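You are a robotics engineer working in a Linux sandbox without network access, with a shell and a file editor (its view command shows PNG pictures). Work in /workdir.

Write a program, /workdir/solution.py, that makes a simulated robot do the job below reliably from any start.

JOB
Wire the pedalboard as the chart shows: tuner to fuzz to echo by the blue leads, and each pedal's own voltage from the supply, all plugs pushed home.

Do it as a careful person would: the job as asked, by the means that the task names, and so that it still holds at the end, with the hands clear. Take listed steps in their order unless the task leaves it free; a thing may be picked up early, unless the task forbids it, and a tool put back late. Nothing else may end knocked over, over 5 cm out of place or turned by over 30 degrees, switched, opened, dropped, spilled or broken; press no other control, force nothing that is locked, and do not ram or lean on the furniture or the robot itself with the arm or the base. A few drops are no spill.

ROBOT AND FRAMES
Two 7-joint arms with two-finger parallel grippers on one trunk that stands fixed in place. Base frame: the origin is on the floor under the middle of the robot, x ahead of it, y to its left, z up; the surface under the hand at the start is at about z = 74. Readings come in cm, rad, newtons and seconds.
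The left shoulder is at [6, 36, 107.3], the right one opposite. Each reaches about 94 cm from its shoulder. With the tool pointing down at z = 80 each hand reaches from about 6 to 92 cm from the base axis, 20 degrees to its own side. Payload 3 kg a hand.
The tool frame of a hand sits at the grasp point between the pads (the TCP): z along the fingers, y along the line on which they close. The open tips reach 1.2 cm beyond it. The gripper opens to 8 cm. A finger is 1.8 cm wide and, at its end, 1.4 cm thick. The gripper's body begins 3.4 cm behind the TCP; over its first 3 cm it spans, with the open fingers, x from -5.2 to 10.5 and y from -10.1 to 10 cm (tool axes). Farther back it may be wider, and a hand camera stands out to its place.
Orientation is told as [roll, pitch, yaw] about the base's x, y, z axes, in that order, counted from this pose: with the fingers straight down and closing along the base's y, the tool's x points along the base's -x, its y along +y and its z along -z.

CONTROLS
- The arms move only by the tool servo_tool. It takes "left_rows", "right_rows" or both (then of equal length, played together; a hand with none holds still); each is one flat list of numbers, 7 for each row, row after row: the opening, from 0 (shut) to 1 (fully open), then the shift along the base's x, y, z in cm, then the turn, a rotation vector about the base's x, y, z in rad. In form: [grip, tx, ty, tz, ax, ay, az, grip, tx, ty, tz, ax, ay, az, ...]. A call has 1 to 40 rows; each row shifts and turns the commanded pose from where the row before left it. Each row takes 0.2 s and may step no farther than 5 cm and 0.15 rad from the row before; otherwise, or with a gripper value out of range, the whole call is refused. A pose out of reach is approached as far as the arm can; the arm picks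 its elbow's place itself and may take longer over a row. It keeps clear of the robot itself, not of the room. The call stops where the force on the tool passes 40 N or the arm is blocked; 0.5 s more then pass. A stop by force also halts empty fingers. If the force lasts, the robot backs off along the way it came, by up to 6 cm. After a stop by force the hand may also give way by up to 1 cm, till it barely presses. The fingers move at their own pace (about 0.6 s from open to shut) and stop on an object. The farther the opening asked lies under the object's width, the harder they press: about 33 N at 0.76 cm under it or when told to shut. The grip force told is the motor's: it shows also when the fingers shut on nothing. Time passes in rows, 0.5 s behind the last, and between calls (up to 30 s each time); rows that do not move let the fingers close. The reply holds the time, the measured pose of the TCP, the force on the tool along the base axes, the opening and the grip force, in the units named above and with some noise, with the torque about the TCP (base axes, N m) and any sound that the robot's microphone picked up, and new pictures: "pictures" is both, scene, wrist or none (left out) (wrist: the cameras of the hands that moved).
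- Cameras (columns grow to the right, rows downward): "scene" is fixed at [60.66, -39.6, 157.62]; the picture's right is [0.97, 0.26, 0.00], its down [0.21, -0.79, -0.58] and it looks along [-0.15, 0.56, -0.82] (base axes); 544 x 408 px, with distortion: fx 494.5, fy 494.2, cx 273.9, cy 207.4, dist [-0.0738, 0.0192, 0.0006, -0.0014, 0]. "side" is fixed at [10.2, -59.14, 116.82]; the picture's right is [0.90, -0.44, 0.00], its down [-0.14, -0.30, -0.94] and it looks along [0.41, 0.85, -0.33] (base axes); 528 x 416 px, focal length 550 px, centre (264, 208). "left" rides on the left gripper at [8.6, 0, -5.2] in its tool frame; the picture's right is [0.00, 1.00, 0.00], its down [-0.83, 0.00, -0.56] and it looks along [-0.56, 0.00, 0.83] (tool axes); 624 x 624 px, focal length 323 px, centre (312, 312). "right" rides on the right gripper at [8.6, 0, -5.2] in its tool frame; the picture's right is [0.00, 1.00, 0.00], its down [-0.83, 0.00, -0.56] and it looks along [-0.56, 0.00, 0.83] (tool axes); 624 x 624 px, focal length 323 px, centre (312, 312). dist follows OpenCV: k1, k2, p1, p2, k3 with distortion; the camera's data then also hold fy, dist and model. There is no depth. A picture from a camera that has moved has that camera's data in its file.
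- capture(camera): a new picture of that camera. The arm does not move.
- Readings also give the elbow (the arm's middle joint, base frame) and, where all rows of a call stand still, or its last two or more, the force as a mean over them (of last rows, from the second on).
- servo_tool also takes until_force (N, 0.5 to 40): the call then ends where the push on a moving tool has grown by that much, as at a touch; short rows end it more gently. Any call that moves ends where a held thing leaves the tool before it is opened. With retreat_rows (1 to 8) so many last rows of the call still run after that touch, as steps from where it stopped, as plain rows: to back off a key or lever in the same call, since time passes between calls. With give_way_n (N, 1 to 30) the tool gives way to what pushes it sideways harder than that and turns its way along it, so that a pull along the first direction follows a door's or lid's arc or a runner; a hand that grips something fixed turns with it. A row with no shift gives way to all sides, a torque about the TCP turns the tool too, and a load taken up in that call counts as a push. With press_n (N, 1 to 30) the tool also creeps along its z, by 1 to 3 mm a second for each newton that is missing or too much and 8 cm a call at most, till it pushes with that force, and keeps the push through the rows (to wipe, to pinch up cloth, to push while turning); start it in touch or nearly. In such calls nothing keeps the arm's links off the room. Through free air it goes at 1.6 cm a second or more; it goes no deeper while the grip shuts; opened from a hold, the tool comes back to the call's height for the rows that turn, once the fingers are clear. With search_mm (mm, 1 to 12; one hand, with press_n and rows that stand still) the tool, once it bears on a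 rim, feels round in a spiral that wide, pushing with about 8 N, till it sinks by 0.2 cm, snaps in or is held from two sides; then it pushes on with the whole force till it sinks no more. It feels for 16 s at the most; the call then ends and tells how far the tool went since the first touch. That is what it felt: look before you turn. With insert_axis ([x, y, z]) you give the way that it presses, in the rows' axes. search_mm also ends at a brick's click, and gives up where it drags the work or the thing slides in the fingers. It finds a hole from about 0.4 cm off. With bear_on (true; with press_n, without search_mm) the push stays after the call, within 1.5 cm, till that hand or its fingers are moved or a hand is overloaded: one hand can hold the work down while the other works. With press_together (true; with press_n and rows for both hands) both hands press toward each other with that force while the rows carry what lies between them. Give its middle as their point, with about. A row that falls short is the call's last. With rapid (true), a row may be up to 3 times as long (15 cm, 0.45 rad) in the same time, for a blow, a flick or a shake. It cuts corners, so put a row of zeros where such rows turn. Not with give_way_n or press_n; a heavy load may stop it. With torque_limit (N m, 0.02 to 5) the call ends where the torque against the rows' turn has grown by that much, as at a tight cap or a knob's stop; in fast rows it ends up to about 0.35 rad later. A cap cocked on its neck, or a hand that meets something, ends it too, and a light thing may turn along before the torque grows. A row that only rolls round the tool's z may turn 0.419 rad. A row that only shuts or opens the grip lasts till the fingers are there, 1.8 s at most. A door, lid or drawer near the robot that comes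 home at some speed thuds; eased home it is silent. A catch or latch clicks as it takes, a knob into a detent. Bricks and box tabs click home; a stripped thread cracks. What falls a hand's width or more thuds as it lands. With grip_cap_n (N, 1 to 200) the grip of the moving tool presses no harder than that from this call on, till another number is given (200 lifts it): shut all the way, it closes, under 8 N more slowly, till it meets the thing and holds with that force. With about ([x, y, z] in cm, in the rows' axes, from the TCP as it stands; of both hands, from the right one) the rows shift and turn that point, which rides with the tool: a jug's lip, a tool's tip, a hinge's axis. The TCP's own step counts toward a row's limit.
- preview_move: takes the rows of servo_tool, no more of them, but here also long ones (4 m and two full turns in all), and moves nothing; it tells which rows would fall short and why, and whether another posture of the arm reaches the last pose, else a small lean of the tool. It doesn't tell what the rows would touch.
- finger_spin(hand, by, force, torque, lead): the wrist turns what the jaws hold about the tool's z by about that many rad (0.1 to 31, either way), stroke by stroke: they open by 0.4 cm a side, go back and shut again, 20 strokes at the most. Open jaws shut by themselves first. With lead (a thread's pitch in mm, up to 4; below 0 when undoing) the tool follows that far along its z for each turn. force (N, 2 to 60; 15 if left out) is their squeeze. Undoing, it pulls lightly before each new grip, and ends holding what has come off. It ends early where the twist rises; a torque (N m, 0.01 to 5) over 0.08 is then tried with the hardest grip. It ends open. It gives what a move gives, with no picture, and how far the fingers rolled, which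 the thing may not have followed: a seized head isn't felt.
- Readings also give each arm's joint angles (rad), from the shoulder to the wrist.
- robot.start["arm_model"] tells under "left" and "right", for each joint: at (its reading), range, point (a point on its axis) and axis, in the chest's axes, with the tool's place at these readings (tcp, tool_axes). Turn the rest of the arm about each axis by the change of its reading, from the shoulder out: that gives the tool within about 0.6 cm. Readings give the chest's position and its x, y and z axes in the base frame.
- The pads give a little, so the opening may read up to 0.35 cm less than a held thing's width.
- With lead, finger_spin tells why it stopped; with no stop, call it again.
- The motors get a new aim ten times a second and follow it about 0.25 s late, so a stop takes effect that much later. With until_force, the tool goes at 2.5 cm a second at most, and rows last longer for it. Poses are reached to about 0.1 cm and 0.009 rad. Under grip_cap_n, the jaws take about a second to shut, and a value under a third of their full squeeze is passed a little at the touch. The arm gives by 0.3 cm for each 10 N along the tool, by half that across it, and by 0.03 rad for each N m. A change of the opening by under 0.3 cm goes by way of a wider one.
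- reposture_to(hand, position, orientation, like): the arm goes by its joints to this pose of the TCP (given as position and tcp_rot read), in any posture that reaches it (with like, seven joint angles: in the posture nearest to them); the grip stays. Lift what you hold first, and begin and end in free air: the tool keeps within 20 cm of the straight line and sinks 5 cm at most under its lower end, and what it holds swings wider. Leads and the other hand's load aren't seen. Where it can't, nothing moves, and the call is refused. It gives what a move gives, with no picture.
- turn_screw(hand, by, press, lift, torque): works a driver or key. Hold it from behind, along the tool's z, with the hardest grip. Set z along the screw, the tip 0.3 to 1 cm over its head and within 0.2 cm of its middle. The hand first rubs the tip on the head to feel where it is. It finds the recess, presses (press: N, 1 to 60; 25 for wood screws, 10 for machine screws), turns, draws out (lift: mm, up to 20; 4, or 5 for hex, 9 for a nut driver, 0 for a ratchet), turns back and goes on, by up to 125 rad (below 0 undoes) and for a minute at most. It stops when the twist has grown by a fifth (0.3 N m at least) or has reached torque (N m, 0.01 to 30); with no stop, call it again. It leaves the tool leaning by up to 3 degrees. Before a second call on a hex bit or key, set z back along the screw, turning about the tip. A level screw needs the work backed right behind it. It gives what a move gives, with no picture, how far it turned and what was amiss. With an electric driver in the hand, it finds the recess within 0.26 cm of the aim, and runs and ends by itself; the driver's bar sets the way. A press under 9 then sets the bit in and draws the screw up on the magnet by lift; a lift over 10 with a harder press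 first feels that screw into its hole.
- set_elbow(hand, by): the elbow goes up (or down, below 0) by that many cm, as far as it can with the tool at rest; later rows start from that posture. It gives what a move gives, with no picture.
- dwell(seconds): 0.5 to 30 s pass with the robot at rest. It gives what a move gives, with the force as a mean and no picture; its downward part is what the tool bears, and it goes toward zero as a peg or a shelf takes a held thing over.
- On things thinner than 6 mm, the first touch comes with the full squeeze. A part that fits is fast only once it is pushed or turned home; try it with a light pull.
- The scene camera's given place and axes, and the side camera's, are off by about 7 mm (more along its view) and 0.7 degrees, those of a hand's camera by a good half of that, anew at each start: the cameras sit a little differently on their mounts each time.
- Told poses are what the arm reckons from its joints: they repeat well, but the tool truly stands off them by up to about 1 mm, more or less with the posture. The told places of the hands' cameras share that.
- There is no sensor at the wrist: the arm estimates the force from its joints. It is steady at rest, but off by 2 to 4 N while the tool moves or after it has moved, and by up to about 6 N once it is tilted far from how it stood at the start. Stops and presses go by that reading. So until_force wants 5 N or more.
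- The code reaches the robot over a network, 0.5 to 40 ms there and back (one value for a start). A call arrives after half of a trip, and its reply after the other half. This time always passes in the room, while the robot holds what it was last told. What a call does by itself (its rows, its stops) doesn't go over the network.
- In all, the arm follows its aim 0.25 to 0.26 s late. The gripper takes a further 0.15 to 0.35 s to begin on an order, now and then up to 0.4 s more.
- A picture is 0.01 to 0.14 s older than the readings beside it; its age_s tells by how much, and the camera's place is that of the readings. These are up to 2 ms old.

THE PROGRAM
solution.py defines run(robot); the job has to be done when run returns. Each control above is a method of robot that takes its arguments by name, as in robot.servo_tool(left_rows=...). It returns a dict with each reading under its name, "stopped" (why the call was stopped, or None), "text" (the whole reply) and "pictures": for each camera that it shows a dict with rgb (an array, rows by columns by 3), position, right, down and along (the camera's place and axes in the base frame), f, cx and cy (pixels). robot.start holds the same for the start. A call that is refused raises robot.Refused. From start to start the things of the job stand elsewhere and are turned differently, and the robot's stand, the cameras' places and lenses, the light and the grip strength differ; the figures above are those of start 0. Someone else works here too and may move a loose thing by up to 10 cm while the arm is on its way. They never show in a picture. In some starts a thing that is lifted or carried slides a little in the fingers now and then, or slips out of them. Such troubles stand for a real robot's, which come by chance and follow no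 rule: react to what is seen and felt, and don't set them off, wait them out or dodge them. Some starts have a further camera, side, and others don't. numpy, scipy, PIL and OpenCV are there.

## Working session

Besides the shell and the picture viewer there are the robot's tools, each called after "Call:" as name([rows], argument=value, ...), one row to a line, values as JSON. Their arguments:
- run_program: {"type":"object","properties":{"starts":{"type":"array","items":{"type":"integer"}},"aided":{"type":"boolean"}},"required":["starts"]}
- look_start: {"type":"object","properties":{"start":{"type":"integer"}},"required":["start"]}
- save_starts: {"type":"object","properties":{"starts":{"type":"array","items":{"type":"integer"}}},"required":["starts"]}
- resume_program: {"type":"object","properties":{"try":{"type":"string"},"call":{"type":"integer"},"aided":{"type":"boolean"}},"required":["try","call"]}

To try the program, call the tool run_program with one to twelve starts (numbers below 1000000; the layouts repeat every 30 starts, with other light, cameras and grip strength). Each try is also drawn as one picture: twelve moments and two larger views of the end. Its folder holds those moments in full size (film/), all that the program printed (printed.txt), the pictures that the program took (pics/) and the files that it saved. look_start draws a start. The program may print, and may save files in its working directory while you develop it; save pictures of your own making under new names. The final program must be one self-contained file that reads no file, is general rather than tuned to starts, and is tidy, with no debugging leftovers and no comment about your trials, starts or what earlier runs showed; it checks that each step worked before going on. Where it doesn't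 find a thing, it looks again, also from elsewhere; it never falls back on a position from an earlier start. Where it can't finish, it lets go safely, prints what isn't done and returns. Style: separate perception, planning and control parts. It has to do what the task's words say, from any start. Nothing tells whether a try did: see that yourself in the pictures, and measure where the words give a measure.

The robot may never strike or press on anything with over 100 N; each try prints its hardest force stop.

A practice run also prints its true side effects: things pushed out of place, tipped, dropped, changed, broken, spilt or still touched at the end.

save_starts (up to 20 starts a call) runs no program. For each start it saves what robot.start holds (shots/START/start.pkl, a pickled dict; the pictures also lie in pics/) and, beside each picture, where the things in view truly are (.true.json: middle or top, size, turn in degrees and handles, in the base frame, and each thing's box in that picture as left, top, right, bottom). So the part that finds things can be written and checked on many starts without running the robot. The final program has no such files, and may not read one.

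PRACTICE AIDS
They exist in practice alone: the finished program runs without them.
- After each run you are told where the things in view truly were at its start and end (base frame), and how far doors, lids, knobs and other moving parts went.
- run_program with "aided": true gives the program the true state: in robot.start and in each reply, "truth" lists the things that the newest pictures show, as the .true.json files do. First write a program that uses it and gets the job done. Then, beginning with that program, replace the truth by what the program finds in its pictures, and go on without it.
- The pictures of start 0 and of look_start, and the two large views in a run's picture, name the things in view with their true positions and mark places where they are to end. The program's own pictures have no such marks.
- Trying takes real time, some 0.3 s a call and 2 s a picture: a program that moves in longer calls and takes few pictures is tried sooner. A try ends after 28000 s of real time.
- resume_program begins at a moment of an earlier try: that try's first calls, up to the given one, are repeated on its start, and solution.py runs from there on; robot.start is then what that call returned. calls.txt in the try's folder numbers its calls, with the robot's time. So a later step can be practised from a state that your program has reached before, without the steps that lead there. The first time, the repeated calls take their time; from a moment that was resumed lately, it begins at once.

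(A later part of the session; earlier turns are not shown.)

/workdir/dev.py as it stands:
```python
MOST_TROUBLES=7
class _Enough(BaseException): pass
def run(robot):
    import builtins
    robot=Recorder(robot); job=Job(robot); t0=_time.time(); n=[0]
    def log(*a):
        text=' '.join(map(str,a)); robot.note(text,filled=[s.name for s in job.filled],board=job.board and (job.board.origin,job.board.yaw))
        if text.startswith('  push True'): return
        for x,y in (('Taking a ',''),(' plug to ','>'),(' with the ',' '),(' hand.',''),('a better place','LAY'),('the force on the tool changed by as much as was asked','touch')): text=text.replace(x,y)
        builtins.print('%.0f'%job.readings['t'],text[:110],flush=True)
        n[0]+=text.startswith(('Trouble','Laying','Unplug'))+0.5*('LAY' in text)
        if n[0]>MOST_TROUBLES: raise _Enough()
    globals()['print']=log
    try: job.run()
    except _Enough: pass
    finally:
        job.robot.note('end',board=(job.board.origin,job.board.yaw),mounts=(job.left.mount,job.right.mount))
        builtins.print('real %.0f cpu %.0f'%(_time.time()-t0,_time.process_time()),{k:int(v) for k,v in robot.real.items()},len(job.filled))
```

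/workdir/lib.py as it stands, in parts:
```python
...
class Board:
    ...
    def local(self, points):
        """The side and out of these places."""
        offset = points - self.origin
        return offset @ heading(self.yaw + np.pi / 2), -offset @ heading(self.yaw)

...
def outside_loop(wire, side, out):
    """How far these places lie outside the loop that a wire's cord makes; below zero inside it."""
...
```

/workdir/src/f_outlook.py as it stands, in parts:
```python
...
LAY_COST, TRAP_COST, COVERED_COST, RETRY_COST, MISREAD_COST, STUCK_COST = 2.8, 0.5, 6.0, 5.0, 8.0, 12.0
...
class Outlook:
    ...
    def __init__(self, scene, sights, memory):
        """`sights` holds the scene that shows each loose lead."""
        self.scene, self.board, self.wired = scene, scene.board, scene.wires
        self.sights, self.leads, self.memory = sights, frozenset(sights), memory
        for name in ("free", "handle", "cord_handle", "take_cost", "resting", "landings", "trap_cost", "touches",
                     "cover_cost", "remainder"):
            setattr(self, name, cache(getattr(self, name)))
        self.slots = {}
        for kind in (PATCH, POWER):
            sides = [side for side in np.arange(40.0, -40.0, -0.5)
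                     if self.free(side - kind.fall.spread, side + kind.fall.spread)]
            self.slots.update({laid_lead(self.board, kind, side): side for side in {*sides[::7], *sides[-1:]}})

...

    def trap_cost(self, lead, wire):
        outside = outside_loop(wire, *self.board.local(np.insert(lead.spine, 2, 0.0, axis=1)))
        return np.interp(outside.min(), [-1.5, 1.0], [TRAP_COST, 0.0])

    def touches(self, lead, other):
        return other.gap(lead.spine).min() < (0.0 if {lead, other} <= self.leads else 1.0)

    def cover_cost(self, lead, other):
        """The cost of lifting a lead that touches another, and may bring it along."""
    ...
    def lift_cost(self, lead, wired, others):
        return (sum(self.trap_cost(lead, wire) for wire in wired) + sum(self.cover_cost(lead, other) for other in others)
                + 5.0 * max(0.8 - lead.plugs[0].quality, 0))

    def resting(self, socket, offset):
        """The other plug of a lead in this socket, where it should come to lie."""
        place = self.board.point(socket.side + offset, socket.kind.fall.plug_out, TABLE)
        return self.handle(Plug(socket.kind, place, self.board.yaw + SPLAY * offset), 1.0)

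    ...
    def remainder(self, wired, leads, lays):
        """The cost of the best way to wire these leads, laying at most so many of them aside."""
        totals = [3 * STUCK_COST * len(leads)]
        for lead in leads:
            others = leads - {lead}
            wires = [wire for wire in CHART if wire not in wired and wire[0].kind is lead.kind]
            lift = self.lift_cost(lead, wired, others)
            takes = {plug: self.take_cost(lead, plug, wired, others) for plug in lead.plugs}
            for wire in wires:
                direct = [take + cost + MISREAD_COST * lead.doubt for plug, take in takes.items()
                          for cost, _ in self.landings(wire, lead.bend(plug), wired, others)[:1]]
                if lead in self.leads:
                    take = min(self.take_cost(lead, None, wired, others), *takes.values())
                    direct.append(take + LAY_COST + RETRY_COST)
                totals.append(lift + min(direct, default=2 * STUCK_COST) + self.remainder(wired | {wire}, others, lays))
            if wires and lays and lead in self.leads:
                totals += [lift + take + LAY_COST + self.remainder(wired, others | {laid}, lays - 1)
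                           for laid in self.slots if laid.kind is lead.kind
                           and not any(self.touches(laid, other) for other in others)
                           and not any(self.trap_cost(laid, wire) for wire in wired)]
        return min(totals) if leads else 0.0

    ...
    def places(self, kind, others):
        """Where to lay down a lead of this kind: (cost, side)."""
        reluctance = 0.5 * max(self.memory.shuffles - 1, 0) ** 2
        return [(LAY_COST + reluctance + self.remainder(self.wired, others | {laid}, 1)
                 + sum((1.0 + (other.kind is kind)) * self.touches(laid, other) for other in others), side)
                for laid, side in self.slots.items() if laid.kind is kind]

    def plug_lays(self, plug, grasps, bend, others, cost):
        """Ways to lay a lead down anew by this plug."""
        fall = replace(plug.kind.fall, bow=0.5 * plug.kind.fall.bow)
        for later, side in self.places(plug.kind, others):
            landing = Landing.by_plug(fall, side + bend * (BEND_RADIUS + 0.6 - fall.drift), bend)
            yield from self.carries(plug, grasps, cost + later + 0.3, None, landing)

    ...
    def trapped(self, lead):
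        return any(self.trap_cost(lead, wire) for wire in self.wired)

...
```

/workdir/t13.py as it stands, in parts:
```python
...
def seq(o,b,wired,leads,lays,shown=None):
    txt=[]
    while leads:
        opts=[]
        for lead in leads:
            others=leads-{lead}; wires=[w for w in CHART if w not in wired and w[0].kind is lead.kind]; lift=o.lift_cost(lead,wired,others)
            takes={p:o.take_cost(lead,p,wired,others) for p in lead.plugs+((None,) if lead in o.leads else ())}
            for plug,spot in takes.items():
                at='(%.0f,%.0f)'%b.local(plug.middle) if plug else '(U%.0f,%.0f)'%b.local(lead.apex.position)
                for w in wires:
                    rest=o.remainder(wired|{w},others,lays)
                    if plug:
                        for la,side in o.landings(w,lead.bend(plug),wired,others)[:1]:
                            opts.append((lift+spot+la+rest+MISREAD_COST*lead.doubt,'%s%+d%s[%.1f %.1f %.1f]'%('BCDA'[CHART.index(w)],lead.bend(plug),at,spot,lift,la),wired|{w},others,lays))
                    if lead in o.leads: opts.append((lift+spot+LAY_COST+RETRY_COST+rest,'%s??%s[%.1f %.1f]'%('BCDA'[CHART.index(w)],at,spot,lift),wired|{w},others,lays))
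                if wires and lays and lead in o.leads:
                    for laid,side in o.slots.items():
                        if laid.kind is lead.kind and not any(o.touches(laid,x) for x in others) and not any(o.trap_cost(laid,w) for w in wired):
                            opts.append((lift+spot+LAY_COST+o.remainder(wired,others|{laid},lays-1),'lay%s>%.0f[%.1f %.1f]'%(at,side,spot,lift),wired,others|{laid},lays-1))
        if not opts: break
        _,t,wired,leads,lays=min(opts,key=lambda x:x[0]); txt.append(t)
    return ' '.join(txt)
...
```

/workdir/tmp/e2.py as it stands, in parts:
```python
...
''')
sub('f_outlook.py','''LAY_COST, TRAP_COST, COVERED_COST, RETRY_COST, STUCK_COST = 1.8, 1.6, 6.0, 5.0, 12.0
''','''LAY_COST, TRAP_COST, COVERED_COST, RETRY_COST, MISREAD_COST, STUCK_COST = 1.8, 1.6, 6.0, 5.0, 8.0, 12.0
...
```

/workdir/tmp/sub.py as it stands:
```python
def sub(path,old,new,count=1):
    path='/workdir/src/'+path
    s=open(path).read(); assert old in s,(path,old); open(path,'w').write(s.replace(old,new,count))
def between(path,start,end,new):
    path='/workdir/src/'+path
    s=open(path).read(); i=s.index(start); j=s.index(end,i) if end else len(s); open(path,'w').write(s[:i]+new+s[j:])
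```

View /workdir/tmp/a.png

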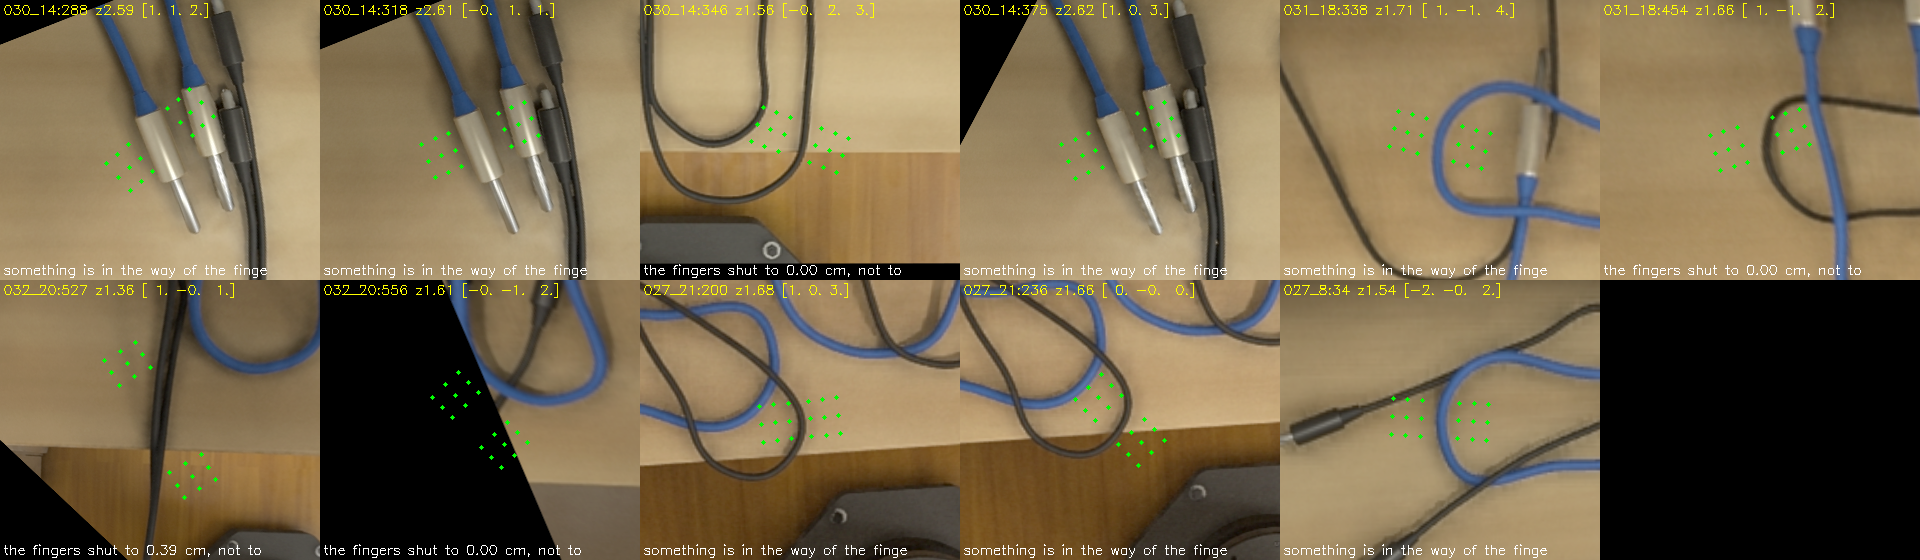

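```bash
cd /workdir && cat > tmp/e3.py <<'E'
import sys; sys.path.insert(0,'/workdir/tmp')
from sub import *
between('f_outlook.py','    def trap_cost(','    def touches(','''    def crowding(self, lead, wire):
        """From 0 for a lead that lies well clear of this wire, to 1 for one that reaches into its loop."""
        outside = outside_loop(wire, *self.board.local(np.insert(lead.spine, 2, 0.0, axis=1)))
        return np.interp(outside.min(), [-1.0, 2.0], [1.0, 0.0])

''')
sub('f_outlook.py','"landings", "trap_cost",','"landings", "crowding",')
between('f_outlook.py','        return (sum(self.trap_cost(lead, wire) for wire in wired)','    def resting','''        return (TRAP_COST * sum(self.crowding(lead, wire) for wire in wired) + 5.0 * max(0.8 - lead.plugs[0].quality, 0)
                + sum(self.cover_cost(lead, other) for other in others))

    def lay_cost(self, laid, wired, others):
        """The cost of laying a lead down like this. It comes to lie anyhow where it meets a wire or another lead."""
        return (LAY_COST + 4.0 * sum(self.crowding(laid, wire) for wire in wired)
                + sum((1.0 + (other.kind is laid.kind)) * self.touches(laid, other) for other in others))

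''')
between('f_outlook.py','                totals += [lift + take + LAY_COST','        return min(totals) if leads','''                costs = {laid: self.lay_cost(laid, wired, others) for laid in self.slots if laid.kind is lead.kind}
                totals += [lift + take + cost + self.remainder(wired, others | {laid}, lays - 1)
                           for laid, cost in costs.items() if cost < LAY_COST + 1.0]
''')
between('f_outlook.py','        return [(LAY_COST + reluctance','    def plug_lays','''        return [(reluctance + self.lay_cost(laid, self.wired, others) + self.remainder(self.wired, others | {laid}, 1), side)
                for laid, side in self.slots.items() if laid.kind is kind]

''')
sub('f_outlook.py','return any(self.trap_cost(lead, wire) for wire in self.wired)','return any(self.crowding(lead, wire) > 0.3 for wire in self.wired)')
E
python tmp/e3.py && sed -i 's/not any(o.touches(laid,x) for x in others) and not any(o.trap_cost(laid,w) for w in wired)/o.lay_cost(laid,wired,others)<LAY_COST+1/; s/lift+spot+LAY_COST+o.remainder(wired,others|{laid}/lift+spot+o.lay_cost(laid,wired,others)+o.remainder(wired,others|{laid}/' t13.py && sed -i 's/MOST_TROUBLES=7/MOST_TROUBLES=8/' dev.py && python build.py dev.py && python t13.py 1 4 5 032_start20:374 032_start20:432 032_start29:356 032_start29:504 032_start24:185 | cut -c1-220
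```

```text
1 u2a2u2a2 L20 R-27 l 12.1 CORD0.4 -9,16 c0.7>LAY land -23 6s | lay(U4,4)>-14[2.8 0.0] C-1(9,10)[1.4 0.0 0.5] B-1(-11,9)[0.0 0.0 0.3] D-1(-19,9)[0.0 0.0 0.1] A+1(16,18)[0.0 0.2 0.3]
4 u2a2a2u2 L20 R-28 l 8.3 CORD0.4 -1,11 c0.3>LAY land -20 7s | C-1(10,7)[0.7 0.0 0.5] B-1(21,15)[0.0 0.3 0.3] D-1(-16,9)[0.1 0.0 0.1] A+1(-27,7)[0.0 1.0 0.3]
5 a2u2u2a2 L24 R-22 l 9.4 CORD0.6 -1,14 c0.5>LAY land -21 7s | A+1(-13,8)[2.1 0.0 1.9] C-1(-9,12)[0.0 0.1 0.5] B-1(-18,9)[0.1 0.0 0.3] D-1(23,10)[0.1 1.0 0.1]
032_start20:374 a1 L22 R-25 l 2.0 black -23,9 c1.9>supply 18 V land -14 0s | 
032_start20:432 a2? L22 R-25 l 7.7 black 20,12 c1.1>LAY land 23 0s | D-1(24,9)[0.9 0.0 0.1]
032_start29:356 a2?u2 L22 R-25 l 8.8 black -9,16 c0.5>supply 18 V land -14 2s | B-1(-19,10)[0.1 0.8 4.1]
032_start29:504 a2 L22 R-25 l 7.1 CORD0.4 10,21 c3.1>LAY land -18 0s | D+1(-19,9)[0.0 0.0 5.1]
032_start24:185 u2u2a2a2 L24 R-22 l 12.4 CORD0.4 4,9 c0.5>LAY land 3 7s | D+1(1,9)[0.0 0.0 1.2] A-1(18,10)[1.0 0.0 0.9] lay(U6,2)>24[1.1 0.5] B+1(-21,14)[0.0 0.5 0.3] C+1(22,9)[0.0 0.0 0.6]
```

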